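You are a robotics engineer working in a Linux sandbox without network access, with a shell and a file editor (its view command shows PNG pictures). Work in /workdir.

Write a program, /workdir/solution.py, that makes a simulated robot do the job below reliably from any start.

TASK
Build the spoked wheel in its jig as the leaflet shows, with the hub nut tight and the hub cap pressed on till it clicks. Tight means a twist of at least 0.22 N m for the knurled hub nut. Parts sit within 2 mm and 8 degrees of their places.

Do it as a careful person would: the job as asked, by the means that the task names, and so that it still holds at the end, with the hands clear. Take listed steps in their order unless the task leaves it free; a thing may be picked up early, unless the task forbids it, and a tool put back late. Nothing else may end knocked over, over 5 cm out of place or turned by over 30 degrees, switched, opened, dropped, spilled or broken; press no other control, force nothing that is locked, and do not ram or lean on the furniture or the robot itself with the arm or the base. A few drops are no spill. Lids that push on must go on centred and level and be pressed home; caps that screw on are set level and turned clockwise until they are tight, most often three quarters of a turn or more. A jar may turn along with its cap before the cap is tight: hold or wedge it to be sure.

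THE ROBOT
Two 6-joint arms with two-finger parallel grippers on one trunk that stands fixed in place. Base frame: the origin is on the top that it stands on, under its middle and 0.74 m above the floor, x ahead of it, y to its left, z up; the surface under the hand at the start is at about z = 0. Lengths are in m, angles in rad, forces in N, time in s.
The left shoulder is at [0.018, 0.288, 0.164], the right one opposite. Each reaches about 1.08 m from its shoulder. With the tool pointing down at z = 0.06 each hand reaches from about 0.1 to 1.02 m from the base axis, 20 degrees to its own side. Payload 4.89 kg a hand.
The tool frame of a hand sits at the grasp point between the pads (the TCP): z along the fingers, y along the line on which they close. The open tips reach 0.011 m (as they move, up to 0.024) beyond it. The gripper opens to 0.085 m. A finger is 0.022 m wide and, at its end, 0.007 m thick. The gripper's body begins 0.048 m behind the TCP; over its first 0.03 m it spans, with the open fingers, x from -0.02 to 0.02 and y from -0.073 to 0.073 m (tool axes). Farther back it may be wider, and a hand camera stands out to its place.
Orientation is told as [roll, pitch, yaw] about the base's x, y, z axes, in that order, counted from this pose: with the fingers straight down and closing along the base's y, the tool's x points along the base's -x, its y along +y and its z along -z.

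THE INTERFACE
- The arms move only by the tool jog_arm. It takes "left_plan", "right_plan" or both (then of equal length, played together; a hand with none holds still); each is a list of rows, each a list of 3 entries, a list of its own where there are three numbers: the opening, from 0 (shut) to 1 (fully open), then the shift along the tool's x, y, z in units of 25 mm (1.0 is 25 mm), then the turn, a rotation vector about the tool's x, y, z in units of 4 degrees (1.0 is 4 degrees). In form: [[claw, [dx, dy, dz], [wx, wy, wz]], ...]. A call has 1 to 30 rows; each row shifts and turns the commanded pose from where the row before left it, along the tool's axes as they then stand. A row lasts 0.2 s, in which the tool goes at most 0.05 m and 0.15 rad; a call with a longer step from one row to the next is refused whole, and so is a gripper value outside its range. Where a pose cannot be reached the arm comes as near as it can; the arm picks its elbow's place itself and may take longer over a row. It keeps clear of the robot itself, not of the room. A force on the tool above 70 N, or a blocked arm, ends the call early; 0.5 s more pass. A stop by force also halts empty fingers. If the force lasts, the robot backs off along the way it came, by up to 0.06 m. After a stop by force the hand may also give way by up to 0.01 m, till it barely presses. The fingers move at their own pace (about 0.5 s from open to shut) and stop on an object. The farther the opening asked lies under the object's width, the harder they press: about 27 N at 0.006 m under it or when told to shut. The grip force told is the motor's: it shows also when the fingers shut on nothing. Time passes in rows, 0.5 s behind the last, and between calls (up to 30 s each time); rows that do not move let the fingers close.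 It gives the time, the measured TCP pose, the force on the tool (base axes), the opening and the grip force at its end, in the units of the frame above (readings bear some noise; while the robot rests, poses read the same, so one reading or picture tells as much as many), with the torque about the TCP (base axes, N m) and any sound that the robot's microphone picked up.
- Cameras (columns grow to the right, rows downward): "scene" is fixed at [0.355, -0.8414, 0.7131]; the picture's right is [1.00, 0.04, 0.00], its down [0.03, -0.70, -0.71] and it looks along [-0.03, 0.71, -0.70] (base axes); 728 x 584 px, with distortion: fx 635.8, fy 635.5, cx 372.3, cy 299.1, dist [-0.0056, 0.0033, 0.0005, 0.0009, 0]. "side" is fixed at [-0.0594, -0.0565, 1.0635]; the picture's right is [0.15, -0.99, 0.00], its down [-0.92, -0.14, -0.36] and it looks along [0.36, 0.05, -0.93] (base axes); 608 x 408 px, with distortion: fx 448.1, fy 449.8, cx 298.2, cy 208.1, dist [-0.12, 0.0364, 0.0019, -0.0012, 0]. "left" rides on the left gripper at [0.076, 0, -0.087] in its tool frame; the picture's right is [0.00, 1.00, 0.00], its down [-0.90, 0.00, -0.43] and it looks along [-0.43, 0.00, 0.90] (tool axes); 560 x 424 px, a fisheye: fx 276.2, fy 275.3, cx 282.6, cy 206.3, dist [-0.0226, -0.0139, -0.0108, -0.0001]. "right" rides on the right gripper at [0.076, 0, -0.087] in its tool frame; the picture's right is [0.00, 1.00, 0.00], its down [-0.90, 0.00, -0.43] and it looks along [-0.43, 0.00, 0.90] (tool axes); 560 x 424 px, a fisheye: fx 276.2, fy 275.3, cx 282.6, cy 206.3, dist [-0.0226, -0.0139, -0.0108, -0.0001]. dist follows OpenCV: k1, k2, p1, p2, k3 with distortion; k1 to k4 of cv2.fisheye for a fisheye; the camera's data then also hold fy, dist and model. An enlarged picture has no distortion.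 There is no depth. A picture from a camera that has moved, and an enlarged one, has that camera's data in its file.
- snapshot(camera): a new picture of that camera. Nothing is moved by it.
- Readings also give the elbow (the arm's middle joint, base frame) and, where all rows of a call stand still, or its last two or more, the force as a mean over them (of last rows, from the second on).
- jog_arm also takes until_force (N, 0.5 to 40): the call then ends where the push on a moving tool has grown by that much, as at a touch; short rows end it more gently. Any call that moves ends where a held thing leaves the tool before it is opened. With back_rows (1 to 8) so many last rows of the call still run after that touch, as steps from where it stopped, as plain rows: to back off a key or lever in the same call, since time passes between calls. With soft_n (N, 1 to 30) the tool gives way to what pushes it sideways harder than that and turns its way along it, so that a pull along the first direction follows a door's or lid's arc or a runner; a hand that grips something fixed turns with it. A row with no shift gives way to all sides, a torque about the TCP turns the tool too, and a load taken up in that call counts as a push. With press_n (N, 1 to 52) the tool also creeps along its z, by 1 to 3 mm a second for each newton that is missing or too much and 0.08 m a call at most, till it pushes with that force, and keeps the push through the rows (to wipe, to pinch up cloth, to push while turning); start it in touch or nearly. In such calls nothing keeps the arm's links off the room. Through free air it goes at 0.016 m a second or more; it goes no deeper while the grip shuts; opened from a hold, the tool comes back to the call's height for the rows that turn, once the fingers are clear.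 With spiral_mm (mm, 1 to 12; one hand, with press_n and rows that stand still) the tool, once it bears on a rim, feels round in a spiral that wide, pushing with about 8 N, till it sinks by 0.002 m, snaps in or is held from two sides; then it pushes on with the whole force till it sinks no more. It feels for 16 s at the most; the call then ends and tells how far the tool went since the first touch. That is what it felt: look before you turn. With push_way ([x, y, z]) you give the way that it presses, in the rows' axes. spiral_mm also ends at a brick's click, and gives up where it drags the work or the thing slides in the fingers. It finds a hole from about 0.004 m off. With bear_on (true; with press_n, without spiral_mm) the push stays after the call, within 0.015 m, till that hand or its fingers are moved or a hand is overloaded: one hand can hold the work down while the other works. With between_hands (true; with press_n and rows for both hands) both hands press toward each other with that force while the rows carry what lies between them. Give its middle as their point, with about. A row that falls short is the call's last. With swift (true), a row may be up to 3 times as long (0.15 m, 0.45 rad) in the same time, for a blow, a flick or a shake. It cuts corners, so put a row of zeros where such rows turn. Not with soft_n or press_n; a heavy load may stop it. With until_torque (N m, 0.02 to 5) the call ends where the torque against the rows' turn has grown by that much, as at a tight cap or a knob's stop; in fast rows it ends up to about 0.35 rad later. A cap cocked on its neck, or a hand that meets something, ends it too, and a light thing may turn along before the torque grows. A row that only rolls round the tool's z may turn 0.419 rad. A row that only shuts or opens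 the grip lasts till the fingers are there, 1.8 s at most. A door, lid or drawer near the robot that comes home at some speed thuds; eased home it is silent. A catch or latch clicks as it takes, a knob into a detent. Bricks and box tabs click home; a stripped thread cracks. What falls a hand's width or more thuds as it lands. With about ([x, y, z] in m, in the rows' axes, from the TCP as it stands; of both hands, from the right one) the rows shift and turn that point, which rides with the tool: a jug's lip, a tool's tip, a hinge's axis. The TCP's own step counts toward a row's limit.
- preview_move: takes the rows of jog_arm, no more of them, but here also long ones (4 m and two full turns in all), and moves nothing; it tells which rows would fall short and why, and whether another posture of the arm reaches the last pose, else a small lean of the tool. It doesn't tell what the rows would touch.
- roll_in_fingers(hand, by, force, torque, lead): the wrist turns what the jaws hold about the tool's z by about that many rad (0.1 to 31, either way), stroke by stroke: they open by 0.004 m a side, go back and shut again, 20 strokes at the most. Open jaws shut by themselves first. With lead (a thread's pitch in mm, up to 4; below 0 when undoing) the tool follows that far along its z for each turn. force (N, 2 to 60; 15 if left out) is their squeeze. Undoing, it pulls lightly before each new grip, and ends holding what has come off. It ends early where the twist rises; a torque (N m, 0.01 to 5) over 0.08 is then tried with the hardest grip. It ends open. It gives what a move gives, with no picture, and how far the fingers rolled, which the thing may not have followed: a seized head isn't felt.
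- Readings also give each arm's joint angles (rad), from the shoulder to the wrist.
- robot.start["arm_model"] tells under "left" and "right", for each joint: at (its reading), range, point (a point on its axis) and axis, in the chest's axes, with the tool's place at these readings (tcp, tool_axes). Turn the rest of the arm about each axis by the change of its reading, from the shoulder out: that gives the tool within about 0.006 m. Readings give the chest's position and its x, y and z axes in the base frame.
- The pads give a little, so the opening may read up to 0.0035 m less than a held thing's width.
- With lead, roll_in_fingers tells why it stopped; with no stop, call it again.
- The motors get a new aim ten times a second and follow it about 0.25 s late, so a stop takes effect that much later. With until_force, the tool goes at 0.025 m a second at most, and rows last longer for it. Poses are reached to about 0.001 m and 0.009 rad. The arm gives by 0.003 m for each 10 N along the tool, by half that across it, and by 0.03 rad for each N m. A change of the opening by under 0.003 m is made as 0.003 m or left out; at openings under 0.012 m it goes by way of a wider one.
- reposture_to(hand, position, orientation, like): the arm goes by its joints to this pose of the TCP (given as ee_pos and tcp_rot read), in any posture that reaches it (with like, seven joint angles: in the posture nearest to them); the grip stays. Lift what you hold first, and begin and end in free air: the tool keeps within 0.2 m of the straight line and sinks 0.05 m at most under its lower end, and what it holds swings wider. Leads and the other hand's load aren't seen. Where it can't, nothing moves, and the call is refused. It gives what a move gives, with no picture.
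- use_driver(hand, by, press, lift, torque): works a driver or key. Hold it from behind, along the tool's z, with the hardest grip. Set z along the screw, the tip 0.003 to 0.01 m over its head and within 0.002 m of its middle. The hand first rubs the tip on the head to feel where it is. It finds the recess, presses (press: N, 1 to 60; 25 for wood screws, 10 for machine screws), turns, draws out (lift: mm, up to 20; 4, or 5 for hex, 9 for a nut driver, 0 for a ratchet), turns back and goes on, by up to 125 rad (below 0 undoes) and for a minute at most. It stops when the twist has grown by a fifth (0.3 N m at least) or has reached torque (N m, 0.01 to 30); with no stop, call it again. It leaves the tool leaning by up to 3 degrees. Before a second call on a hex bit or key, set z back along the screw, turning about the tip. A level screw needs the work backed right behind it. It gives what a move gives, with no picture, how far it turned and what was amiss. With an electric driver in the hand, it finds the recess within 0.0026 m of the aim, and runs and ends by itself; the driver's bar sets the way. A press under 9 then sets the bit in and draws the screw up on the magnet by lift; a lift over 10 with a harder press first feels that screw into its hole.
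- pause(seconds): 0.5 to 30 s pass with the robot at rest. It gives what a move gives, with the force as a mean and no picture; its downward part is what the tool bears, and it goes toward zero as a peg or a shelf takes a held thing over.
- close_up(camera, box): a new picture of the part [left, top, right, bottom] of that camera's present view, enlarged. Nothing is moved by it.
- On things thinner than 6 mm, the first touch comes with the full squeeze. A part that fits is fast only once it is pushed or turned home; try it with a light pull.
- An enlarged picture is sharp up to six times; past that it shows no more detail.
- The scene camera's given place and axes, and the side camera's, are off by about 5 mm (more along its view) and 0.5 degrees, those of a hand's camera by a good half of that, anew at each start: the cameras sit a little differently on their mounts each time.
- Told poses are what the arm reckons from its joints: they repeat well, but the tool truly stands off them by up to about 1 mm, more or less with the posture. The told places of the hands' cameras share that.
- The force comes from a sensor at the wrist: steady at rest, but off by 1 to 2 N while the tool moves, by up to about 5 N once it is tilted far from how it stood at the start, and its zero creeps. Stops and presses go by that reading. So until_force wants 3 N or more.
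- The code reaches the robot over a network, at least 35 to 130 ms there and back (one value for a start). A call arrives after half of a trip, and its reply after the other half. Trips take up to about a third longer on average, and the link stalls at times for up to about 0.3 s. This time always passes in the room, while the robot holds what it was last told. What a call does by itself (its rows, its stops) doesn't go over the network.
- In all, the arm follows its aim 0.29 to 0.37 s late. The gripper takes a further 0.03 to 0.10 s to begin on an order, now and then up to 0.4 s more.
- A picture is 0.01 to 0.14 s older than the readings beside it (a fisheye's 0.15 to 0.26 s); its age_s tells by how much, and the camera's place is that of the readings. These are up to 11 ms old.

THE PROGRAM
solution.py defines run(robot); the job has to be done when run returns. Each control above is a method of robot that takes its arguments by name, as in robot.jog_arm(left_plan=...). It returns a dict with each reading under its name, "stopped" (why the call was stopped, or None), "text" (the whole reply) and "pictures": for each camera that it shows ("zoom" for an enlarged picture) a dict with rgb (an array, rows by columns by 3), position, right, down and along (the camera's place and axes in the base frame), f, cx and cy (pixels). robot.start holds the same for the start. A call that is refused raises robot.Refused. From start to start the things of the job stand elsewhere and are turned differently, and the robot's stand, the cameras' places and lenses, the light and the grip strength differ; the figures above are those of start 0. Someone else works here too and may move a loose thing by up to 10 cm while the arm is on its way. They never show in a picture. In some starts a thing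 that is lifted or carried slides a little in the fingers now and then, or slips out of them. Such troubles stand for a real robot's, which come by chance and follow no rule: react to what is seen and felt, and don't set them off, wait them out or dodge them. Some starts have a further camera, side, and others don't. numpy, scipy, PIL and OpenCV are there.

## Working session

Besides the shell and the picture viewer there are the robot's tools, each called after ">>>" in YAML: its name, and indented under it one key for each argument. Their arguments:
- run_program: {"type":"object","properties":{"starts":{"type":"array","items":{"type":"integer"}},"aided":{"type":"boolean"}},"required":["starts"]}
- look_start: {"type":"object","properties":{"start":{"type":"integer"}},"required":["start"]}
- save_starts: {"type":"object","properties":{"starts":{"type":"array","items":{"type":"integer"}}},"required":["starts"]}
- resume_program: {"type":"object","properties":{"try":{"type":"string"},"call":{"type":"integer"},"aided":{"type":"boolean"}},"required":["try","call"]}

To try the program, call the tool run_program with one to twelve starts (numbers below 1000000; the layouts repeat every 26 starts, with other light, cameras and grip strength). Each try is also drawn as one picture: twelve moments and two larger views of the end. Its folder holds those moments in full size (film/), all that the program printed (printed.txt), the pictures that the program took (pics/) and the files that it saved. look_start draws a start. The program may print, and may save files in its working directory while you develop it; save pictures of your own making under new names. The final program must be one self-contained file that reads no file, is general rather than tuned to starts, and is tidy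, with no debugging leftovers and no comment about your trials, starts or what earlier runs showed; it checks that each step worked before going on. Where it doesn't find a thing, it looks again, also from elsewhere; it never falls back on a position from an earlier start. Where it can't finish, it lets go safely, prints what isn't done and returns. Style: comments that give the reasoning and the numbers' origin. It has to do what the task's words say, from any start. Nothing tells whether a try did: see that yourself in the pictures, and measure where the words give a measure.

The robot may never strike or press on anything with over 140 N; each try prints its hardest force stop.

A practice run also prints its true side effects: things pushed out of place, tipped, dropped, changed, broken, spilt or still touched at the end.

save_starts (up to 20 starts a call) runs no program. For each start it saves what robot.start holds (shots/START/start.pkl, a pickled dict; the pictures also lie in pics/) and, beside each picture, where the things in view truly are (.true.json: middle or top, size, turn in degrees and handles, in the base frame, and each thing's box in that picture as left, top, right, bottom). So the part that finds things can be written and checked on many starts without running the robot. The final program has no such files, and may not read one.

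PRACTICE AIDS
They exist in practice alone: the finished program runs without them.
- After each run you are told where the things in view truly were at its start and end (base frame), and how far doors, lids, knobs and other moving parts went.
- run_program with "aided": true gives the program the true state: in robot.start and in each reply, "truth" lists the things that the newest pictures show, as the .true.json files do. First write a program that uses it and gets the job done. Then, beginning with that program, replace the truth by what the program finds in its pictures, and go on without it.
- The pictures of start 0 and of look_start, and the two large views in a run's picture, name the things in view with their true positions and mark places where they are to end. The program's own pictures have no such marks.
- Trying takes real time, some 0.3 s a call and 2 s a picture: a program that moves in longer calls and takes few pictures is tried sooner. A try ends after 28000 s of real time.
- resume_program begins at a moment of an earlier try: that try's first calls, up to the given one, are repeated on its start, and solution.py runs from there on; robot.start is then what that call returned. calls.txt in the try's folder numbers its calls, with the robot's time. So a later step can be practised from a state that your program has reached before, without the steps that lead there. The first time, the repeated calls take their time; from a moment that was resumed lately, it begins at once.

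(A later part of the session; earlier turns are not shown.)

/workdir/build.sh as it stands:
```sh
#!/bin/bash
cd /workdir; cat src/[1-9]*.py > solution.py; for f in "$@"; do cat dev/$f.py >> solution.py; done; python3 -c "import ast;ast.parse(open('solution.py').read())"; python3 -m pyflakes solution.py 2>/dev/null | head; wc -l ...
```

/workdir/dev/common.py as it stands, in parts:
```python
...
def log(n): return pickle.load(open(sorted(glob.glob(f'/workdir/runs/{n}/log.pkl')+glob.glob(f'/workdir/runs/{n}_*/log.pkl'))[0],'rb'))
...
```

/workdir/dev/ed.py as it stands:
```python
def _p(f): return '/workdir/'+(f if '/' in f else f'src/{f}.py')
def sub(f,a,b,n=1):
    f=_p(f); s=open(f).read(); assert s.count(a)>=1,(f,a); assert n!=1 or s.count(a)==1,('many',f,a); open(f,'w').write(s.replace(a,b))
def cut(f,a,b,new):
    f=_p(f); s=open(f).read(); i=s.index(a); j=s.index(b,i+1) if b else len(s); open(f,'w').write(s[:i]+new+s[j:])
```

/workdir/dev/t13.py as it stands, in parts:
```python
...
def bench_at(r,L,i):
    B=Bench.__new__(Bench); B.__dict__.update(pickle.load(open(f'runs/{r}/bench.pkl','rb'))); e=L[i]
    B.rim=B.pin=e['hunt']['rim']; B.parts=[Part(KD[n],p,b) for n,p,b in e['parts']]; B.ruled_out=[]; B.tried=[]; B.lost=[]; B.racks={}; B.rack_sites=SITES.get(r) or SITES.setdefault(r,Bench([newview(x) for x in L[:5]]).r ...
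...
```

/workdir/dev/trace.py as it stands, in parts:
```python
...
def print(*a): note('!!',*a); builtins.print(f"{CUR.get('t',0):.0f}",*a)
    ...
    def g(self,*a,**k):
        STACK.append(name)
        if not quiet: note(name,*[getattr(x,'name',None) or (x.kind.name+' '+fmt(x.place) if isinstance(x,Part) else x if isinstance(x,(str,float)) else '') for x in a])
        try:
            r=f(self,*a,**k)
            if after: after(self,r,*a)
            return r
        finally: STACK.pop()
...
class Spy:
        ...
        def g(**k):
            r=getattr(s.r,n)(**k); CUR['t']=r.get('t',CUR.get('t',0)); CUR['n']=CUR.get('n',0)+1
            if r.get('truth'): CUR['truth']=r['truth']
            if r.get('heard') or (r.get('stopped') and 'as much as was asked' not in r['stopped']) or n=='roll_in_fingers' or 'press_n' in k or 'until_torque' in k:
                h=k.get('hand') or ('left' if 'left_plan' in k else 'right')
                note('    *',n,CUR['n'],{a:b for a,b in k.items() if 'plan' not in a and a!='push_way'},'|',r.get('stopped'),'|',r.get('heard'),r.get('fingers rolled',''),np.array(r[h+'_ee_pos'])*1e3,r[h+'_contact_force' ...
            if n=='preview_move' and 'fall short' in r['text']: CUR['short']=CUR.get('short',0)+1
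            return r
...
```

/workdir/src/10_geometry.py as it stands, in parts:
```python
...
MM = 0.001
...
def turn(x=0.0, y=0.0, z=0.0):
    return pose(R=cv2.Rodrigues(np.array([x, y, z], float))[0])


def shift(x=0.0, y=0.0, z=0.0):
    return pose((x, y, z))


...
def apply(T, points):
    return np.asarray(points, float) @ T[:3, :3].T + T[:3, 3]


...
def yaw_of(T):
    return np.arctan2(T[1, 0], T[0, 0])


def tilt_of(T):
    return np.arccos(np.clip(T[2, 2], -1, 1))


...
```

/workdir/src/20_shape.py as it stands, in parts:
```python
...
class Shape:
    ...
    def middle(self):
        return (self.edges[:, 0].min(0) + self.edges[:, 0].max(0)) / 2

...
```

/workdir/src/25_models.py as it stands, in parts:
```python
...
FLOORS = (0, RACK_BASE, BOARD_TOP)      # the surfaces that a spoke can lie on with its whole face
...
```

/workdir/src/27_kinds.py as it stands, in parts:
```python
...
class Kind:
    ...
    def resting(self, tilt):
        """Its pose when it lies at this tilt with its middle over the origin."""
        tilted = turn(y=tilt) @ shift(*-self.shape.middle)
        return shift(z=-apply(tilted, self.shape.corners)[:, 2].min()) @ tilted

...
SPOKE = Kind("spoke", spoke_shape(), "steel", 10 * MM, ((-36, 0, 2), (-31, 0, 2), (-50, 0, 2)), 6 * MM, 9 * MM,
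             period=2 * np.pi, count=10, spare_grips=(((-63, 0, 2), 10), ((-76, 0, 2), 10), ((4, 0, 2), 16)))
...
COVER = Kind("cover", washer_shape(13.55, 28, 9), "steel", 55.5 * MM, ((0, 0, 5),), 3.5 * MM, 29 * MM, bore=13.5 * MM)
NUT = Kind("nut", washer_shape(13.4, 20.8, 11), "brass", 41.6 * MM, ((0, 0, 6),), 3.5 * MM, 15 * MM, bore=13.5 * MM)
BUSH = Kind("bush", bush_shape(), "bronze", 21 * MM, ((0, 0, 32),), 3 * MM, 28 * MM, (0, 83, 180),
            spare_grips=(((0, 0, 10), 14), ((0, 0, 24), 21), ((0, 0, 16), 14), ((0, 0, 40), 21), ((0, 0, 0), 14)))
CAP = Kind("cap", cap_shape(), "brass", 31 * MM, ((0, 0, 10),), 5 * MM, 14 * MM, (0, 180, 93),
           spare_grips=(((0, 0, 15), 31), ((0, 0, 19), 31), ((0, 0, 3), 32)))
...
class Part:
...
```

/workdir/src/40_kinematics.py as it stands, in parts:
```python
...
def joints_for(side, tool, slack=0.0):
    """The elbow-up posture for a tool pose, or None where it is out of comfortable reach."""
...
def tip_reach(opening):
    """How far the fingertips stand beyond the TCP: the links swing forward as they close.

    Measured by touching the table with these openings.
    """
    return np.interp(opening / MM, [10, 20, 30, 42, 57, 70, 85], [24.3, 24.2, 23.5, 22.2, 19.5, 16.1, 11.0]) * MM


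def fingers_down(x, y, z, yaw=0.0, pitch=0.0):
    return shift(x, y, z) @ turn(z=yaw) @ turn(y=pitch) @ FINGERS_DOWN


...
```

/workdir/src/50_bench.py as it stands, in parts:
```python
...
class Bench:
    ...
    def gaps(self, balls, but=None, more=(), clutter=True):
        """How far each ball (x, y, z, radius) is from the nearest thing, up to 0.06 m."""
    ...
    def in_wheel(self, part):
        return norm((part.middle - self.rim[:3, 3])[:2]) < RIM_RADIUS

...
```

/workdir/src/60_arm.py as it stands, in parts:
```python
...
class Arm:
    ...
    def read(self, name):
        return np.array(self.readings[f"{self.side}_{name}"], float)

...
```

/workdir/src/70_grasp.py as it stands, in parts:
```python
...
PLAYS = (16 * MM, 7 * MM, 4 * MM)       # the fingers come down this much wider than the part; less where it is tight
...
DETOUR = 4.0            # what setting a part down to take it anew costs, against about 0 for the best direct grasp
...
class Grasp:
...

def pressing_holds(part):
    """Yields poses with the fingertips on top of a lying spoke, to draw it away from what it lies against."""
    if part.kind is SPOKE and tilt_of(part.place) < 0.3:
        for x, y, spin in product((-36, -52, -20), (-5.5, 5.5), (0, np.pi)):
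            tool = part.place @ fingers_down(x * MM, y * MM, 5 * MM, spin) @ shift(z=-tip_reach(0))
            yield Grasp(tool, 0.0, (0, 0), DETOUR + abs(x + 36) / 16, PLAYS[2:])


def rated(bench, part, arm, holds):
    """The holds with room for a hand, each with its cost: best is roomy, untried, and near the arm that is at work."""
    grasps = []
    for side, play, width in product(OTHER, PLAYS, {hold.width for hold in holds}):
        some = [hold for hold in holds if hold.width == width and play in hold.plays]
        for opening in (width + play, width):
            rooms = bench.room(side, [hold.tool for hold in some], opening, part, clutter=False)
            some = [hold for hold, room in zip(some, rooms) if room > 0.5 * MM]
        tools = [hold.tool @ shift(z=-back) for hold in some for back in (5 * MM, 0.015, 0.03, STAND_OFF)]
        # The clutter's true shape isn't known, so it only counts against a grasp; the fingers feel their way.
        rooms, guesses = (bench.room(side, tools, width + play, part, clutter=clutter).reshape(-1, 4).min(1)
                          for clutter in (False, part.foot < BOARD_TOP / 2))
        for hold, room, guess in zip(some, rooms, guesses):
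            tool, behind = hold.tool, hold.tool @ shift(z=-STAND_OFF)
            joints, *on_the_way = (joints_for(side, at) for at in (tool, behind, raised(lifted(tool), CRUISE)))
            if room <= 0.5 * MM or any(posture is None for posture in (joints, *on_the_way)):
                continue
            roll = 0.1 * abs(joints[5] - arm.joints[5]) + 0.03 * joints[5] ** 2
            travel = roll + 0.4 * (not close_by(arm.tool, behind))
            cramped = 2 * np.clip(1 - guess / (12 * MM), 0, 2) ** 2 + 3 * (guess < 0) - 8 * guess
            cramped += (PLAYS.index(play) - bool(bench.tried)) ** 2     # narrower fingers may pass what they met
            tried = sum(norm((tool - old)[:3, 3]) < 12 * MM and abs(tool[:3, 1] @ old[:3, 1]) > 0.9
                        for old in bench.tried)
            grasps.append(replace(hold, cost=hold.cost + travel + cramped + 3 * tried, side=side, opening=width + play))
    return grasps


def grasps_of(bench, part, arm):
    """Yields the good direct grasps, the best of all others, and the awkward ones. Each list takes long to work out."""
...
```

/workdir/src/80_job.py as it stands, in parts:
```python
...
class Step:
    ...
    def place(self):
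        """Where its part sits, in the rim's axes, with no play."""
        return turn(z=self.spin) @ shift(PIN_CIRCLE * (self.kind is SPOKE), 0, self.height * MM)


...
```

>>> run_program:
  starts: [18,3,12]
  aided: true

```text
start 18: the program ran to its end; ended at 1318 s after 630 calls; force stops 0; side effects: none; picture: runs/037_start18/film.png
truly, at the start (base frame, m): wheel hub middle [0.293, 0.419, 0.031], turned -93.0 degrees; slotted hub ring middle [0.392, 0.154, 0.008], turned 81.0 degrees; hub cover middle [0.356, -0.2, 0.005], turned -117.0 degrees; steel spoke middle [0.213, 0.309, 0.022], turned 4.0 degrees; steel spoke middle [0.216, 0.271, 0.022], turned 4.0 degrees; steel spoke middle [0.22, 0.232, 0.022], turned 6.0 degrees; steel spoke middle [0.223, 0.193, 0.022], turned 7.0 degrees; steel spoke middle [0.227, 0.154, 0.022], turned 5.0 degrees; steel spoke middle [0.17, -0.205, 0.022], turned 23.0 degrees; steel spoke middle [0.184, -0.241, 0.022], turned 21.0 degrees; steel spoke middle [0.199, -0.278, 0.022], turned 20.0 degrees; steel spoke middle [0.213, -0.314, 0.022], turned 21.0 degrees; steel spoke middle [0.227, -0.35, 0.022], turned 23.0 degrees; flanged axle bush middle [0.314, -0.276, 0.018], turned -19.0 degrees; knurled hub nut middle [0.435, -0.313, 0.006], turned -75.0 degrees; domed hub cap middle [0.564, -0.385, 0.012], turned -64.0 degrees
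truly, at the end (base frame, m): wheel hub middle [0.306, -0.035, 0.046], turned -90.0 degrees; slotted hub ring middle [0.306, -0.035, 0.04], turned 90.0 degrees; hub cover middle [0.356, -0.2, 0.005], turned -117.0 degrees; steel spoke middle [0.367, -0.035, 0.029], turned 0.0 degrees; steel spoke middle [0.325, 0.023, 0.029], turned 72.0 degrees; steel spoke middle [0.258, 0.0, 0.029], turned 144.0 degrees; steel spoke middle [0.258, -0.071, 0.029], turned -144.0 degrees; steel spoke middle [0.325, -0.092, 0.029], turned -72.0 degrees; steel spoke middle [0.355, 0.0, 0.046], turned 36.0 degrees; steel spoke middle [0.167, -0.041, 0.002], turned 92.0 degrees; steel spoke middle [0.199, -0.278, 0.022], turned 20.0 degrees; steel spoke middle [0.213, -0.314, 0.022], turned 21.0 degrees; steel spoke middle [0.227, -0.35, 0.022], turned 23.0 degrees; flanged axle bush middle [0.314, -0.276, 0.018], turned -19.0 degrees; knurled hub nut middle [0.435, -0.313, 0.006], turned -75.0 degrees; domed hub cap middle [0.564, -0.385, 0.012], turned -64.0 degrees
222 lower spoke 2: the spoke DROPPED side at [273. 245.  34.]
287 lower spoke 2: the spoke had to be drawn into the open first
432 lower spoke 4: the spoke DROPPED board at [443.  44.  22.]
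480 lower spoke 4: the spoke seems to lie where no hand can get at it
548 lower spoke 4: the spoke had to be drawn into the open first
644 lower spoke 5: the spoke DROPPED board at [249. 101.  22.]
707 lower spoke 5: the spoke had to be drawn into the open first
870 upper spoke 2: the spoke DROPPED board at [167. -40.  22.]
913 upper spoke 2: the spoke seems to lie where no hand can get at it
963 upper spoke 2: the spoke seems to lie where no hand can get at it
1012 upper spoke 2: the spoke seems to lie where no hand can get at it
1061 upper spoke 2: the spoke seems to lie where no hand can get at it
1110 upper spoke 2: the spoke seems to lie where no hand can get at it
1160 upper spoke 2: the spoke seems to lie where no hand can get at it
1210 upper spoke 2: the spoke seems to lie where no hand can get at it
1259 upper spoke 2: the spoke seems to lie where no hand can get at it
1308 upper spoke 2: the spoke seems to lie where no hand can get at it
1318 Not done: upper spoke 2, upper spoke 3, upper spoke 4, upper spoke 5, cover, nut, bush, cap
1318 END left 8 cpu 1467 refusals 0

start 3: the program ran to its end; ended at 994 s after 476 calls; force stops 0; side effects: none; picture: runs/037_start3/film.png
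truly, at the start (base frame, m): wheel hub middle [0.409, 0.386, 0.031], turned -97.0 degrees; slotted hub ring middle [0.289, 0.215, 0.008], turned -69.0 degrees; hub cover middle [0.548, -0.385, 0.005], turned 59.0 degrees; steel spoke middle [0.166, 0.3, 0.022], turned 9.0 degrees; steel spoke middle [0.173, 0.261, 0.022], turned 9.0 degrees; steel spoke middle [0.179, 0.223, 0.022], turned 11.0 degrees; steel spoke middle [0.186, 0.184, 0.022], turned 12.0 degrees; steel spoke middle [0.193, 0.146, 0.022], turned 11.0 degrees; steel spoke middle [0.249, -0.212, 0.022], turned -14.0 degrees; steel spoke middle [0.239, -0.249, 0.022], turned -16.0 degrees; steel spoke middle [0.229, -0.287, 0.022], turned -17.0 degrees; steel spoke middle [0.218, -0.324, 0.022], turned -16.0 degrees; steel spoke middle [0.208, -0.362, 0.022], turned -14.0 degrees; flanged axle bush middle [0.407, -0.354, 0.018], turned 110.0 degrees; knurled hub nut middle [0.561, -0.275, 0.006], turned -69.0 degrees; domed hub cap middle [0.344, -0.242, 0.012], turned 147.0 degrees
truly, at the end (base frame, m): wheel hub middle [0.306, -0.034, 0.046], turned -90.0 degrees; slotted hub ring middle [0.289, 0.215, 0.008], turned -69.0 degrees; hub cover middle [0.548, -0.385, 0.005], turned 59.0 degrees; steel spoke middle [0.257, -0.071, 0.029], turned -143.0 degrees; steel spoke middle [0.173, 0.261, 0.022], turned 9.0 degrees; steel spoke middle [0.167, -0.079, 0.002], turned 90.0 degrees; steel spoke middle [0.258, 0.001, 0.029], turned 144.0 degrees; steel spoke middle [0.324, 0.022, 0.029], turned 72.0 degrees; steel spoke middle [0.366, -0.034, 0.029], turned 0.0 degrees; steel spoke middle [0.239, -0.249, 0.022], turned -16.0 degrees; steel spoke middle [0.229, -0.287, 0.022], turned -17.0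 degrees; steel spoke middle [0.218, -0.324, 0.022], turned -16.0 degrees; steel spoke middle [0.208, -0.362, 0.022], turned -14.0 degrees; flanged axle bush middle [0.407, -0.354, 0.018], turned 110.0 degrees; knurled hub nut middle [0.561, -0.275, 0.006], turned -69.0 degrees; domed hub cap middle [0.344, -0.242, 0.012], turned 147.0 degrees
207 lower spoke 2: the spoke DROPPED board at [277. 106.  22.]
271 lower spoke 2: the spoke had to be drawn into the open first
401 lower spoke 4: the spoke DROPPED end at [174. 328.  27.]
554 lower spoke 5: the spoke DROPPED board at [167. -79.  22.]
596 lower spoke 5: the spoke seems to lie where no hand can get at it
646 lower spoke 5: the spoke seems to lie where no hand can get at it
694 lower spoke 5: the spoke seems to lie where no hand can get at it
743 lower spoke 5: the spoke seems to lie where no hand can get at it
792 lower spoke 5: the spoke seems to lie where no hand can get at it
840 lower spoke 5: the spoke seems to lie where no hand can get at it
887 lower spoke 5: the spoke seems to lie where no hand can get at it
936 lower spoke 5: the spoke seems to lie where no hand can get at it
984 lower spoke 5: the spoke seems to lie where no hand can get at it
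994 Not done: lower spoke 5, ring, upper spoke 1, upper spoke 2, upper spoke 3, upper spoke 4, upper spoke 5, cover, nut, bush, cap
994 END left 11 cpu 895 refusals 4

start 12: the program ran to its end; ended at 2136 s after 1076 calls; force stops 0; side effects: none; picture: runs/037_start12/film.png
truly, at the start (base frame, m): wheel hub middle [0.38, 0.221, 0.031], turned -90.0 degrees; slotted hub ring middle [0.371, 0.338, 0.008], turned -73.0 degrees; hub cover middle [0.101, -0.202, 0.005], turned -19.0 degrees; steel spoke middle [0.236, 0.287, 0.022], turned 6.0 degrees; steel spoke middle [0.241, 0.248, 0.022], turned 6.0 degrees; steel spoke middle [0.246, 0.21, 0.022], turned 8.0 degrees; steel spoke middle [0.25, 0.171, 0.022], turned 8.0 degrees; steel spoke middle [0.255, 0.132, 0.022], turned 7.0 degrees; steel spoke middle [0.256, -0.219, 0.022], turned 1.0 degrees; steel spoke middle [0.256, -0.258, 0.022], turned 0.0 degrees; steel spoke middle [0.256, -0.297, 0.022], turned -1.0 degrees; steel spoke middle [0.256, -0.336, 0.022], turned 0.0 degrees; steel spoke middle [0.256, -0.375, 0.022], turned 1.0 degrees; flanged axle bush middle [0.419, -0.358, 0.018], turned 145.0 degrees; knurled hub nut middle [0.484, -0.389, 0.006], turned -93.0 degrees; domed hub cap middle [0.426, -0.411, 0.012], turned 9.0 degrees
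truly, at the end (base frame, m): wheel hub middle [0.306, -0.035, 0.046], turned -90.0 degrees; slotted hub ring middle [0.306, -0.035, 0.04], turned -55.0 degrees; hub cover middle [0.306, -0.035, 0.052], turned 3.0 degrees; steel spoke middle [0.257, -0.07, 0.029], turned -144.0 degrees; steel spoke middle [0.356, 0.0, 0.046], turned 36.0 degrees; steel spoke middle [0.324, -0.092, 0.029], turned -72.0 degrees; steel spoke middle [0.257, 0.0, 0.029], turned 144.0 degrees; steel spoke middle [0.325, 0.023, 0.029], turned 72.0 degrees; steel spoke middle [0.366, -0.035, 0.029], turned 0.0 degrees; steel spoke middle [0.288, 0.022, 0.046], turned 108.0 degrees; steel spoke middle [0.355, -0.071, 0.046], turned -35.0 degrees; steel spoke middle [0.287, -0.092, 0.046], turned -107.0 degrees; steel spoke middle [0.246, -0.034, 0.046], turned 180.0 degrees; flanged axle bush middle [0.306, -0.035, 0.067], turned 148.0 degrees; knurled hub nut middle [0.306, -0.035, 0.062], turned -107.0 degrees; domed hub cap middle [0.306, -0.035, 0.081], turned 31.0 degrees
220 lower spoke 2: the spoke DROPPED board at [354. 104.  22.]
286 lower spoke 2: the spoke had to be drawn into the open first
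423 lower spoke 4: the spoke DROPPED board at [166. -13.  22.]
486 lower spoke 4: the spoke had to be drawn into the open first
549 lower spoke 4: the spoke had to be drawn into the open first
614 lower spoke 4: the spoke was not between the fingers as they closed
741 lower spoke 5: the spoke DROPPED rail at [228. 229.  33.]
934 upper spoke 2: the spoke DROPPED side at [ 307. -259.   33.]
999 upper spoke 2: the spoke had to be drawn into the open first
1136 upper spoke 4: the spoke DROPPED rail at [ 271. -308.   34.]
1313 upper spoke 5: the spoke DROPPED end at [ 254. -192.   27.]
1378 upper spoke 5: the spoke had to be drawn into the open first
1442 upper spoke 5: the spoke had to be drawn into the open first
1505 upper spoke 5: the spoke had to be drawn into the open first
1568 upper spoke 5: the spoke had to be drawn into the open first
1635 upper spoke 5: the spoke had to be drawn into the open first
2136 The wheel is built, the nut is tight and the cap has clicked.
2136 END left 0 cpu 1198 refusals 2
```

```bash
cd /workdir; grep FEEL runs/037_start12/trace.txt | cut -c1-100; grep -h "inhand" runs/037_start12/trace.txt | tail -13; for r in 18 3 12; do echo == $r; grep "  drag\|strays\|took.*(\|close_on" runs/037_start$r/trace.txt | sed 's/  */ /g; s/strays.*new//' | cut -c1-130 | head -40; done
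```

```text
1731.5 FEEL cover [-1.  -0.2] True t 4 stars 0 spirals 0
1742.3 FEEL cover [0.7 0.1] True t 4 stars 0 spirals 0
1753.0 FEEL cover [-0.6  0.5] True t 4 stars 0 spirals 0
1785.3 FEEL nut [ 0.3 -1.2] True t 2 stars 0 spirals 0
1796.2 FEEL nut [0.8 0.1] True t 2 stars 0 spirals 0
1807.0 FEEL nut [-0.1 -1.1] True t 2 stars 0 spirals 0
2021.7 FEEL bush [-0.5 -0.8] True t 3 stars 0 spirals 0
2032.2 FEEL bush [-0.1 -0.7] True t 3 stars 0 spirals 0
2044.0 FEEL bush [ 0.4 -0.9] True t 3 stars 0 spirals 0
2055.7 FEEL bush [-1.1 -0.2] True t 3 stars 0 spirals 0
2070.8 FEEL bush [ 0.5 -0.9] True t 8 stars 1 spirals 0
2087.0 FEEL bush [-0.8 -0.3] True t 8 stars 1 spirals 0
2113.5 FEEL cap [-1.1  0.2] True t 2 stars 0 spirals 0
1725.8   inhand [-0.4  0.3 -0.2] [-0.   0.1  0. ]
1736.5   inhand [-0.2  0.   0.1] [0.  0.1 0. ]
1747.3   inhand [ 0.   0.  -0.1] [ 0. -0. -0.]
1779.4   inhand [-0.1  0.2 -0.3] [-0.   0.   0.1]
1790.3   inhand [ 0.1 -0.   0.1] [ 0.   0.  -0.5]
1802.4   inhand [0.3 0.  0.2] [ 0.  -0.1 -1. ]
2015.0   inhand [ 0.1  0.2 -1.1] [-0. -0.  0.]
2026.6   inhand [ 0.  -0.  -0.1] [ 0. -0.  0.]
2038.4   inhand [ 0.   0.  -0.1] [ 0. -0.  0.]
2049.0   inhand [ 0.  0. -0.] [-0. -0. -0.]
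2060.6   inhand [ 0.1  0.  -0.1] [-0. -0. -0.]
2075.8   inhand [ 0.  -0.  -0.2] [-0. -0. -0.]
2108.7   inhand [-0.3  0.2 -0.8] [-0.   0.   0.2]
== 18
 234.5  ['spoke [273.8 245.8 2. ] yaw -85 tilt 0'] [0.94, 0.94, 0.94, 0.35] 47s 0.14
 284.6 drag had to be drawn into the open first [20.7 0.4 6. ]
 300.0  ['spoke [287.3 245.7 2. ] yaw -105 tilt 0'] [0.92, 0.92, 0.92, 0.29] 52s 0.14
 443.0  ['spoke [444.2 43.4 2. ] yaw -88 tilt 0'] [0.85, 0.85, 0.85, 0.84] 82s 0.14
 497.6  ['spoke [444. 43.3 2.4] yaw -88 tilt 13'] [0.9, 0.88, 0.88, 0.88] 80s 0.14
 545.7 drag had to be drawn into the open first [21.7 0.3 4.3]
 559.2  ['spoke [463.2 43.9 2. ] yaw -89 tilt 0'] [1.01, 1.01, 1.01, 1.01] 69s 0.14
 654.9  ['spoke [248. 111.1 2. ] yaw 2 tilt 0'] [0.99, 0.99, 0.99, 0.99] 75s 0.14
 704.0 drag had to be drawn into the open first [17.8 6.7 5.8]
 717.5  ['spoke [265.1 117.8 2. ] yaw 2 tilt 0'] [0.97, 0.96, 0.96, 0.6] 76s 0.14
 880.6  ['spoke [167.6 -41.4 2. ] yaw 92 tilt 0'] [0.89, 0.89, 0.89, 0.89] 74s 0.14
 930.0  ['spoke [167.6 -41.3 2. ] yaw 92 tilt 0'] [0.93, 0.93, 0.93, 0.93] 77s 0.14
 979.4  ['spoke [167.6 -41.2 2. ] yaw 92 tilt 0'] [0.93, 0.93, 0.93, 0.93] 76s 0.14
1028.7  ['spoke [167.6 -41.5 2. ] yaw 92 tilt 0'] [0.95, 0.95, 0.95, 0.95] 74s 0.14
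1077.3  ['spoke [167.5 -41.4 2. ] yaw 92 tilt 0'] [0.93, 0.93, 0.93, 0.93] 79s 0.14
1127.2  ['spoke [167.6 -41.4 2. ] yaw 92 tilt 0'] [0.96, 0.95, 0.95, 0.95] 74s 0.14
1176.7  ['spoke [167.5 -41.4 2. ] yaw 92 tilt 0'] [0.96, 0.96, 0.96, 0.96] 87s 0.14
1226.1  ['spoke [167.7 -41.3 2. ] yaw 92 tilt 0'] [0.96, 0.96, 0.96, 0.96] 85s 0.14
1274.8  ['spoke [167.6 -41.3 2. ] yaw 92 tilt 0'] [0.95, 0.95, 0.95, 0.95] 87s 0.14
== 3
 217.5  ['spoke [277. 106.4 2. ] yaw 1 tilt 0'] [1.03, 1.03, 1.03, 1.03] 46s 0.14
 268.0 drag had to be drawn into the open first [17.7 14.7 7.2]
 281.1  ['spoke [295.1 121.9 2. ] yaw 1 tilt 0'] [1.03, 1.03, 1.03, 1.03] 50s 0.14
 428.2  ['spoke [172.8 335.2 2. ] yaw 13 tilt 0'] [1.05, 1.05, 1.05, 1.05] 113s 0.14
 484.0 took right [211.7 343.7 25.7] yaw -166.7 tilt 0.0 (np.float64(2.424727085781342e-13), 0) cost 10.0 op 0.016 25.0
 564.0  ['spoke [167.6 -79. 2. ] yaw 90 tilt 0'] [0.96, 0.95, 0.95, 0.57] 55s 0.14
 613.2  ['spoke [167.6 -79.1 2. ] yaw 90 tilt 0'] [0.95, 0.95, 0.95, 0.69] 51s 0.14
 661.9  ['spoke [167.7 -79. 2. ] yaw 90 tilt 0'] [0.92, 0.92, 0.92, 0.92] 53s 0.14
 710.6  ['spoke [167.5 -79.2 2. ] yaw 90 tilt 0'] [0.92, 0.92, 0.92, 0.92] 56s 0.14
 759.4  ['spoke [167.6 -79. 2. ] yaw 90 tilt 0'] [0.94, 0.93, 0.93, 0.93] 55s 0.14
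 807.6  ['spoke [167.6 -79. 2. ] yaw 90 tilt 0'] [0.93, 0.92, 0.92, 0.92] 53s 0.14
 855.1  ['spoke [167.5 -79.2 2. ] yaw 90 tilt 0'] [0.94, 0.94, 0.94, 0.94] 54s 0.14
 903.2  ['spoke [167.5 -79.1 2. ] yaw 90 tilt 0'] [0.97, 0.96, 0.96, 0.96] 55s 0.14
 951.8  ['spoke [167.6 -79.2 2. ] yaw 90 tilt 0'] [0.93, 0.93, 0.93, 0.93] 55s 0.14
== 12
 232.3  ['spoke [353.2 104.7 2. ] yaw 0 tilt 0'] [1.04, 1.04, 1.04, 0.57] 41s 0.14
 282.8 drag had to be drawn into the open first [ 9.6 18.1 6.7]
 298.3  ['spoke [361.9 122.8 2. ] yaw 0 tilt 0'] [1.04, 1.04, 1.04, 1.04] 46s 0.14
 434.6  ['spoke [164.5 -13.5 2. ] yaw -87 tilt 0'] [1.03, 1.03, 1.02, 1.02] 78s 0.14
 483.3 drag had to be drawn into the open first [-21. 0.9 6.9]
 498.0  ['spoke [144.5 -12.9 2. ] yaw -87 tilt 0'] [1.04, 1.04, 0.35, 0.18] 62s 0.14
 546.4 drag had to be drawn into the open first [-8.8 -2.4 6.8]
 561.0  ['spoke [135.8 -16. 2. ] yaw -87 tilt 0'] [1.04, 1.04, 1.04, 1.04] 68s 0.14
 610.3 close_on was not between the fingers as they closed op 0.0017 0.01 0.014 None tips in part [-27.2 1.9 5.4]
 624.7  ['spoke [130.3 -15.8 2. ] yaw -84 tilt 0'] [1.02, 1.02, 1.02, 1.02] 73s 0.14
 673.2 took right [134.2 -55.8 25.7] yaw 96.1 tilt 0.0 (np.float64(7.416289804496046e-14), 0) cost 8.3 op 0.0158 16.8
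 753.4  ['spoke [228. 230.7 22. ] yaw 97 tilt 17'] [0.98, 0.98, 0.98, 0.79] 48s 0.14
 806.0 took right [224.3 263. 54.1] yaw 96.6 tilt 0.0 (np.float64(0.30377035460648694), 0) cost 5.5 op 0.0158 15.3
 945.5  ['spoke [ 306.7 -258.8 2. ] yaw 90 tilt 0'] [0.99, 0.99, 0.99, 0.5] 48s 0.14
 996.0 drag had to be drawn into the open first [20.3 5.5 6.5]
1009.8  ['spoke [ 326.9 -253.5 2. ] yaw 90 tilt 0'] [1.03, 1.01, 1.01, 1.01] 50s 0.14
1149.1  ['spoke [ 263.7 -316.2 25.5] yaw 87 tilt 88'] [0.83, 0.76, 0.76, 0.68] 58s 0.14
1244.7 took left [ 264.7 -325.9 48.3] yaw -91.9 tilt 2.9 (-0.3, 0.6) cost 5.5 op 0.004 16.5
1323.6  ['spoke [ 253.5 -191.4 2. ] yaw -0 tilt 0'] [0.99, 0.99, 0.99, 0.98] 57s 0.14
1374.5 drag had to be drawn into the open first [20.8 4.4 6.7]
1388.3  ['spoke [ 273.3 -186.6 2. ] yaw -0 tilt 0'] [0.98, 0.98, 0.98, 0.98] 55s 0.14
1439.4 drag had to be drawn into the open first [9. 2. 6.6]
1453.4  ['spoke [ 281.1 -184.7 2. ] yaw -0 tilt 0'] [1.01, 1.01, 1.0, 1.0] 53s 0.14
1501.7 drag had to be drawn into the open first [20.4 -1.1 6.8]
1515.8  ['spoke [ 301.6 -185. 2. ] yaw -0 tilt 0'] [1.0, 1.0, 1.0, 0.99] 56s 0.14
1565.4 drag had to be drawn into the open first [21.1 0.5 5.7]
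1579.2  ['spoke [ 321.4 -185.3 2. ] yaw -0 tilt 0'] [1.01, 1.01, 1.01, 1.01] 52s 0.14
1631.6 drag had to be drawn into the open first [21.7 -3.3 6.9]
1645.7  ['spoke [ 341.6 -188.8 2. ] yaw -0 tilt 0'] [1.01, 1.01, 1.01, 1.01] 61s 0.14
```

```bash
cd /workdir && cat dev/t15.py dev/t21.py; grep -n "def mk" -A14 dev/t13.py; cat dev/t13.py | head -30
```

```text
import sys; a=sys.argv[1:]; sys.argv=['x']; __name__='x'
exec(open('dev/t13.py').read())
r=a[0]; L=log(r); i=int(a[1]); e=L[i]; B=bench_at(r,L,i); V=[newview(L[k]) for k in(i,i+2,i+4)]; n=len(B.parts)
B.find_strays(V,e['hunt']['centre'],e['hunt'].get('radius',.14),.35); part=B.parts[-1]; print(part.kind.name,part.middle,np.degrees(tilt_of(part.place)),[(round(float(s),2),round(np.degrees(tilt_of(p)))) for s,p in sorted(SL,key=lambda x:-x[0])[:5]])
class A: tool=e['tool']; side=e['hand']; joints=joints_for(e['hand'],e['tool'],.05)
t=time.time(); G=sorted(sum(grasps_of(B,part,A),[]),key=lambda g:g.cost); print(len(G),round(time.time()-t,1),[(g.side,round(float(g.cost),1),g.set_down and round(float(g.set_down[0]),2),round(g.width*1e3),round(g.opening*1e3),round(float(B.room(g.side,[g.tool],g.opening,part,clutter=False)[0]*1e3),1),(apply(inv(part.place)@g.tool,(0,0,tip_reach(g.width)))*1e3).round().tolist()) for g in G[:4]])
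sheet([draw(v,[(part.kind.shape,part.place)],B.things(part)) for v in V],3,500)
if G and B.in_wheel(part): t=time.time(); k,W=next(((k,W) for k,g in enumerate(G) if (W:=B.way_out(part,g.tool,g.width))),(0,[])); G=G[k:]; print("grasp",k,G[0].width); print([((w-G[0].tool)[:3,3]*1e3).round().astype(int).tolist() for w in W],time.time()-t)
# grasps for a stray as the wheel is dismantled
import sys; a=sys.argv[1:]; sys.argv=['x']; __name__='x'
exec(open('dev/t13.py').read())
r=a[0]; L=log(r); i=int(a[1]); e=L[i]; B=bench_at(r,L,i); V=[newview(L[k]) for k in(i,i+2,i+4)]
B.find_strays(V,e['hunt']['centre'],e['hunt'].get('radius',.14),.35); part=B.parts[-1]
class A: tool=e['tool']; side=e['hand']; joints=joints_for(e['hand'],e['tool'],.05)
while 1:
    t=time.time(); G=sorted(sum(grasps_of(B,part,A),[]),key=lambda g:g.cost); W=[bool(B.way_out(part,g.tool,g.width)) for g in G[:3]]
    print(r,part.kind.name,sum(p.built for p in B.parts),len(G),W,[(round(float(g.cost),1),(apply(inv(part.place)@g.tool,(0,0,tip_reach(g.width)))*1e3).round().tolist()) for g in G[:1]],round(time.time()-t))
    if any(W): break
    q=max((p for p in B.parts if p.built and p.kind is not HUB),key=lambda p:round(p.middle[2]*200)-norm(p.middle-part.middle))
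    if q.kind is SPOKE:
        g=next(iter(sorted(sum(grasps_of(B,q,A),[]),key=lambda g:g.cost)),None); w=g and B.way_out(q,g.tool,g.width); print('   spoke way',w and [((x-g.tool)[:3,3]*1e3).round().astype(int).tolist() for x in w[:4]])
    B.parts.remove(q)
exec(open('dev/common.py').read())
cv2.setNumThreads(1)
# offline find_strays:  t13.py RUN[:idx,idx] ...
I=[]; SITES={}
def truth_of(L,i):
    T=[]
    for e in L[i-1:i+5][::-1]:
        for t in e['truth'] or []:
            if not any(norm(np.subtract(t['centre'],o['centre']))<.004 and t['name']==o['name'] for o in T): T.append(t)
    return T
def bench_at(r,L,i):
    B=Bench.__new__(Bench); B.__dict__.update(pickle.load(open(f'runs/{r}/bench.pkl','rb'))); e=L[i]
    B.rim=B.pin=e['hunt']['rim']; B.parts=[Part(KD[n],p,b) for n,p,b in e['parts']]; B.ruled_out=[]; B.tried=[]; B.lost=[]; B.racks={}; B.rack_sites=SITES.get(r) or SITES.setdefault(r,Bench([newview(x) for x in L[:5]]).rack_sites); B.measure_racks([newview(L[k]) for k in(i,i+2,i+4)]); return B
_sl=Bench.settle_lead; SL=[]
def sl(self,*a):
    r=_sl(self,*a); SL.append(r); return r
Bench.settle_lead=sl
if __name__=='__main__':
  for a in sys.argv[1:]:
    r,_,w=a.partition(':'); L=log(r)
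    for i,e in enumerate(L):
        if 'hunt' not in e or w and str(i) not in w.split(','): continue
        B=bench_at(r,L,i); V=[newview(L[k]) for k in(i,i+2,i+4)]; old=list(B.parts); t=time.time(); SL.clear(); B.find_strays(V,e['hunt']['centre'],e['hunt'].get('radius',.14),.35); T=truth_of(L,i)
        new=[p for p in B.parts if p not in old]
        print(r,i,f'{time.time()-t:.0f}s',[(round(float(s),2),round(np.degrees(tilt_of(p)))) for s,p in sorted(SL,key=lambda x:-x[0])[:6]],end=' ')
        for p in new:
            x=min([x for x in T if x['name'].endswith(p.kind.name)],key=lambda x:norm(p.middle-x['centre']),default=None)
            print(p.kind.name,(p.middle*1e3).round(),x and ((p.middle-x['centre'])*1e3).round(),x and x['tilt'],end=' ')
        print(); I.append(draw(V[0],[(p.kind.shape,p.place) for p in new],text=f'{r} {i}'))
  sheet(I,4,390)
```

```bash
cd /workdir && python3 - <<'EOF'
exec(open('dev/ed.py').read())
cut('70_grasp','def pressing_holds','def rated','''def pressing_holds(part):
    """Yields poses with a fingertip's edge on top of a lying spoke, to draw it away from what it lies against."""
    if part.kind is SPOKE and abs(part.place[2, 0]) < 0.3:
        for x, side, quarters in product((-36, -52, -20), (-1, 1), range(4)):
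            section = apply(part.place, np.array([(x, y, z) for y in (-5, 5) for z in (0, 4)]) * MM)
            top = shift(*section.mean(0)[:2], section[:, 2].max() + MM) @ turn(z=yaw_of(part.place))
            aside = side * (9 if quarters % 2 else 5.5) * MM      # the shut fingertips measure 14 by 22 mm
            tool = top @ fingers_down(0, aside, 0, quarters * np.pi / 2) @ shift(z=-tip_reach(0))
            yield Grasp(tool, 0.0, (0, 0), DETOUR + abs(x + 36) / 16, PLAYS[2:])


''')
EOF
cat > dev/t27.py <<'EOF'
# coverage of grasps for parts that lie close to walls
import sys; a=sys.argv[1:]; sys.argv=['x']; __name__='x'
exec(open('dev/t13.py').read())
r=a[0]; L=log(r); i=[k for k,e in enumerate(L) if 'hunt' in e][-1]; e=L[i]; B=bench_at(r,L,i); rng=np.random.default_rng(0)
for k,s in enumerate(B.rack_sites): B.racks.setdefault(k,s)
class A: tool=e['tool']; side=e['hand']; joints=joints_for(e['hand'],e['tool'],.05)
for kind,n in ((SPOKE,60),(BUSH,15),(CAP,15),(NUT,8),(COVER,8)):
  bad=0; press=0; t=time.time()
  for _ in range(n):
    while 1:
        P=Part(kind,shift(*B.rim[:2,3]+rng.uniform(-1,1,2)*(.2,.33),rng.choice(FLOORS))@turn(z=rng.uniform(0,6.3))@kind.resting(np.radians(rng.choice(kind.tilts))))
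        pts=apply(P.place,kind.shape.edges[:,0]); pts=pts[pts[:,2]>P.foot+3*MM]; g=B.gaps(np.c_[pts,0*pts[:,0]],clutter=False).min()
        under=B.gaps(np.r_[P.middle[:2],P.foot-MM,0][None],clutter=False)[0]
        if 0<g<2.9*MM and not B.in_wheel(P) and (P.foot<MM or under<0): break
    B.parts.append(P); G=next((G for G in grasps_of(B,P,A) if G),[]); B.parts.pop()
    if not G: bad+=1; print('  none',kind.name,((P.middle-B.rim[:3,3])*1e3).round(),round(np.degrees(yaw_of(P.place))),round(np.degrees(tilt_of(P.place))))
    else: press+=min(G,key=lambda g:g.cost).width==0
  print(r,kind.name,n,'none',bad,'press',press,round(time.time()-t),flush=True)
EOF
(timeout 550 python3 dev/t27.py 037_start18 > /tmp/a.txt 2>&1 &  timeout 550 python3 dev/t27.py 037_start12 > /tmp/b.txt 2>&1; wait); cat /tmp/a.txt /tmp/b.txt
```

```text
  none spoke [ -97. -288.   10.] -84 0
037_start18 spoke 60 none 1 press 5 74
037_start18 bush 15 none 0 press 0 52
037_start18 cap 15 none 0 press 0 45
  none nut [ -88. -288.   13.] -50 0
  none nut [-84. 260.   5.] 150 0
037_start18 nut 8 none 2 press 0 11
  none cover [  58. -159.    4.] -94 0
037_start18 cover 8 none 1 press 0 8
037_start12 spoke 60 none 0 press 17 88
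  none bush [142.  17.   9.] -93 83
037_start12 bush 15 none 1 press 0 40
037_start12 cap 15 none 0 press 0 84
  none nut [ -42. -295.    5.] 105 0
037_start12 nut 8 none 1 press 0 9
037_start12 cover 8 none 0 press 0 3
```

```bash
cd /workdir && ./build.sh trace feel racks
```

```text
2412 solution.py
```

>>> run_program:
  starts: [18,3]
  aided: true

```text
start 18: the program ran to its end; ended at 1936 s after 979 calls; force stops 0; side effects: none; picture: runs/038_start18/film.png
truly, at the start (base frame, m): wheel hub middle [0.293, 0.419, 0.031], turned -93.0 degrees; slotted hub ring middle [0.392, 0.154, 0.008], turned 81.0 degrees; hub cover middle [0.356, -0.2, 0.005], turned -117.0 degrees; steel spoke middle [0.213, 0.309, 0.022], turned 4.0 degrees; steel spoke middle [0.216, 0.271, 0.022], turned 4.0 degrees; steel spoke middle [0.22, 0.232, 0.022], turned 6.0 degrees; steel spoke middle [0.223, 0.193, 0.022], turned 7.0 degrees; steel spoke middle [0.227, 0.154, 0.022], turned 5.0 degrees; steel spoke middle [0.17, -0.205, 0.022], turned 23.0 degrees; steel spoke middle [0.184, -0.241, 0.022], turned 21.0 degrees; steel spoke middle [0.199, -0.278, 0.022], turned 20.0 degrees; steel spoke middle [0.213, -0.314, 0.022], turned 21.0 degrees; steel spoke middle [0.227, -0.35, 0.022], turned 23.0 degrees; flanged axle bush middle [0.314, -0.276, 0.018], turned -19.0 degrees; knurled hub nut middle [0.435, -0.313, 0.006], turned -75.0 degrees; domed hub cap middle [0.564, -0.385, 0.012], turned -64.0 degrees
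truly, at the end (base frame, m): wheel hub middle [0.306, -0.035, 0.046], turned -87.0 degrees; slotted hub ring middle [0.307, -0.035, 0.04], turned 91.0 degrees; hub cover middle [0.304, -0.037, 0.073], turned -127.0 degrees; steel spoke middle [0.367, -0.033, 0.029], turned 0.0 degrees; steel spoke middle [0.324, 0.023, 0.029], turned 72.0 degrees; steel spoke middle [0.259, -0.071, 0.029], turned -143.0 degrees; steel spoke middle [0.327, -0.091, 0.029], turned -72.0 degrees; steel spoke middle [0.258, 0.0, 0.029], turned 144.0 degrees; steel spoke middle [0.355, 0.002, 0.046], turned 36.0 degrees; steel spoke middle [0.288, 0.022, 0.046], turned 109.0 degrees; steel spoke middle [0.289, -0.092, 0.046], turned -107.0 degrees; steel spoke middle [0.356, -0.07, 0.046], turned -35.0 degrees; steel spoke middle [0.247, -0.035, 0.046], turned -179.0 degrees; flanged axle bush middle [0.314, -0.276, 0.018], turned -19.0 degrees; knurled hub nut middle [0.435, -0.313, 0.006], turned -75.0 degrees; domed hub cap middle [0.564, -0.385, 0.012], turned -64.0 degrees
221 lower spoke 2: the spoke DROPPED side at [273. 244.  33.]
288 lower spoke 2: the spoke had to be drawn into the open first
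386 lower spoke 3: the spoke slipped out of the fingers
489 lower spoke 4: the spoke DROPPED board at [443.  44.  22.]
544 lower spoke 4: the spoke could not be reached, as the fingers met something
603 lower spoke 4: the spoke could not be reached, as the fingers met something
667 lower spoke 4: the spoke had to be drawn into the open first
766 lower spoke 5: the spoke DROPPED board at [249. 101.  22.]
828 lower spoke 5: the spoke had to be drawn into the open first
988 upper spoke 2: the spoke DROPPED board at [167. -41.  22.]
1054 upper spoke 2: the spoke had to be drawn into the open first
1230 upper spoke 4: the spoke DROPPED board at [ 312. -175.   22.]
1291 upper spoke 4: the spoke had to be drawn into the open first
1392 upper spoke 5: the spoke DROPPED end at [ 236. -375.   26.]
1451 upper spoke 5: the left arm was stopped: stopped in row 2 (left hand): the held thing left the tool; the commanded pose is now the measured one
1506 cover: the cover slipped out of the fingers
1936 too many hunts
1936 END left 4 cpu 1322 refusals 0

start 3: the program ran to its end; ended at 1779 s after 892 calls; force stops 0; side effects: none; picture: runs/038_start3/film.png
truly, at the start (base frame, m): wheel hub middle [0.409, 0.386, 0.031], turned -97.0 degrees; slotted hub ring middle [0.289, 0.215, 0.008], turned -69.0 degrees; hub cover middle [0.548, -0.385, 0.005], turned 59.0 degrees; steel spoke middle [0.166, 0.3, 0.022], turned 9.0 degrees; steel spoke middle [0.173, 0.261, 0.022], turned 9.0 degrees; steel spoke middle [0.179, 0.223, 0.022], turned 11.0 degrees; steel spoke middle [0.186, 0.184, 0.022], turned 12.0 degrees; steel spoke middle [0.193, 0.146, 0.022], turned 11.0 degrees; steel spoke middle [0.249, -0.212, 0.022], turned -14.0 degrees; steel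 spoke middle [0.239, -0.249, 0.022], turned -16.0 degrees; steel spoke middle [0.229, -0.287, 0.022], turned -17.0 degrees; steel spoke middle [0.218, -0.324, 0.022], turned -16.0 degrees; steel spoke middle [0.208, -0.362, 0.022], turned -14.0 degrees; flanged axle bush middle [0.407, -0.354, 0.018], turned 110.0 degrees; knurled hub nut middle [0.561, -0.275, 0.006], turned -69.0 degrees; domed hub cap middle [0.344, -0.242, 0.012], turned 147.0 degrees
truly, at the end (base frame, m): wheel hub middle [0.307, -0.035, 0.046], turned -90.0 degrees; slotted hub ring middle [0.307, -0.034, 0.04], turned -55.0 degrees; hub cover middle [0.548, -0.385, 0.005], turned 59.0 degrees; steel spoke middle [0.258, -0.071, 0.029], turned -144.0 degrees; steel spoke middle [0.355, 0.0, 0.046], turned 36.0 degrees; steel spoke middle [0.325, -0.092, 0.029], turned -72.0 degrees; steel spoke middle [0.258, 0.001, 0.029], turned 144.0 degrees; steel spoke middle [0.325, 0.022, 0.029], turned 72.0 degrees; steel spoke middle [0.367, -0.035, 0.029], turned 0.0 degrees; steel spoke middle [0.288, 0.023, 0.046], turned 109.0 degrees; steel spoke middle [0.246, -0.034, 0.046], turned -180.0 degrees; steel spoke middle [0.449, -0.04, 0.002], turned -90.0 degrees; steel spoke middle [0.288, -0.092, 0.046], turned -108.0 degrees; flanged axle bush middle [0.407, -0.354, 0.018], turned 110.0 degrees; knurled hub nut middle [0.561, -0.275, 0.006], turned -69.0 degrees; domed hub cap middle [0.344, -0.242, 0.012], turned 147.0 degrees
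208 lower spoke 2: the spoke DROPPED board at [278. 107.  21.]
273 lower spoke 2: the spoke had to be drawn into the open first
400 lower spoke 4: the spoke DROPPED end at [174. 327.  26.]
554 lower spoke 5: the spoke DROPPED board at [168. -79.  22.]
617 lower spoke 5: the spoke had to be drawn into the open first
711 ring: the ring could not be reached, as the fingers met something
878 upper spoke 2: the spoke DROPPED side at [ 291. -258.   33.]
941 upper spoke 2: the spoke had to be drawn into the open first
1104 upper spoke 4: the spoke DROPPED end at [ 190. -384.   27.]
1168 upper spoke 4: the left arm was stopped: stopped in row 2 (left hand): the held thing left the tool; the commanded pose is now the measured one
1193 upper spoke 4: the spoke had to be drawn into the open first
1305 upper spoke 5: the spoke DROPPED rim at [428. -24.  67.]
1367 upper spoke 5: the spoke had to be drawn into the open first
1411 upper spoke 5: the spoke seems to lie where no hand can get at it
1470 upper spoke 5: the spoke seems to lie where no hand can get at it
1519 upper spoke 5: the spoke seems to lie where no hand can get at it
1569 upper spoke 5: the spoke seems to lie where no hand can get at it
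1618 upper spoke 5: the spoke seems to lie where no hand can get at it
1668 upper spoke 5: the spoke seems to lie where no hand can get at it
1717 upper spoke 5: the spoke seems to lie where no hand can get at it
1767 upper spoke 5: the spoke seems to lie where no hand can get at it
1779 Not done: upper spoke 5, cover, nut, bush, cap
1779 END left 5 cpu 1268 refusals 22
```

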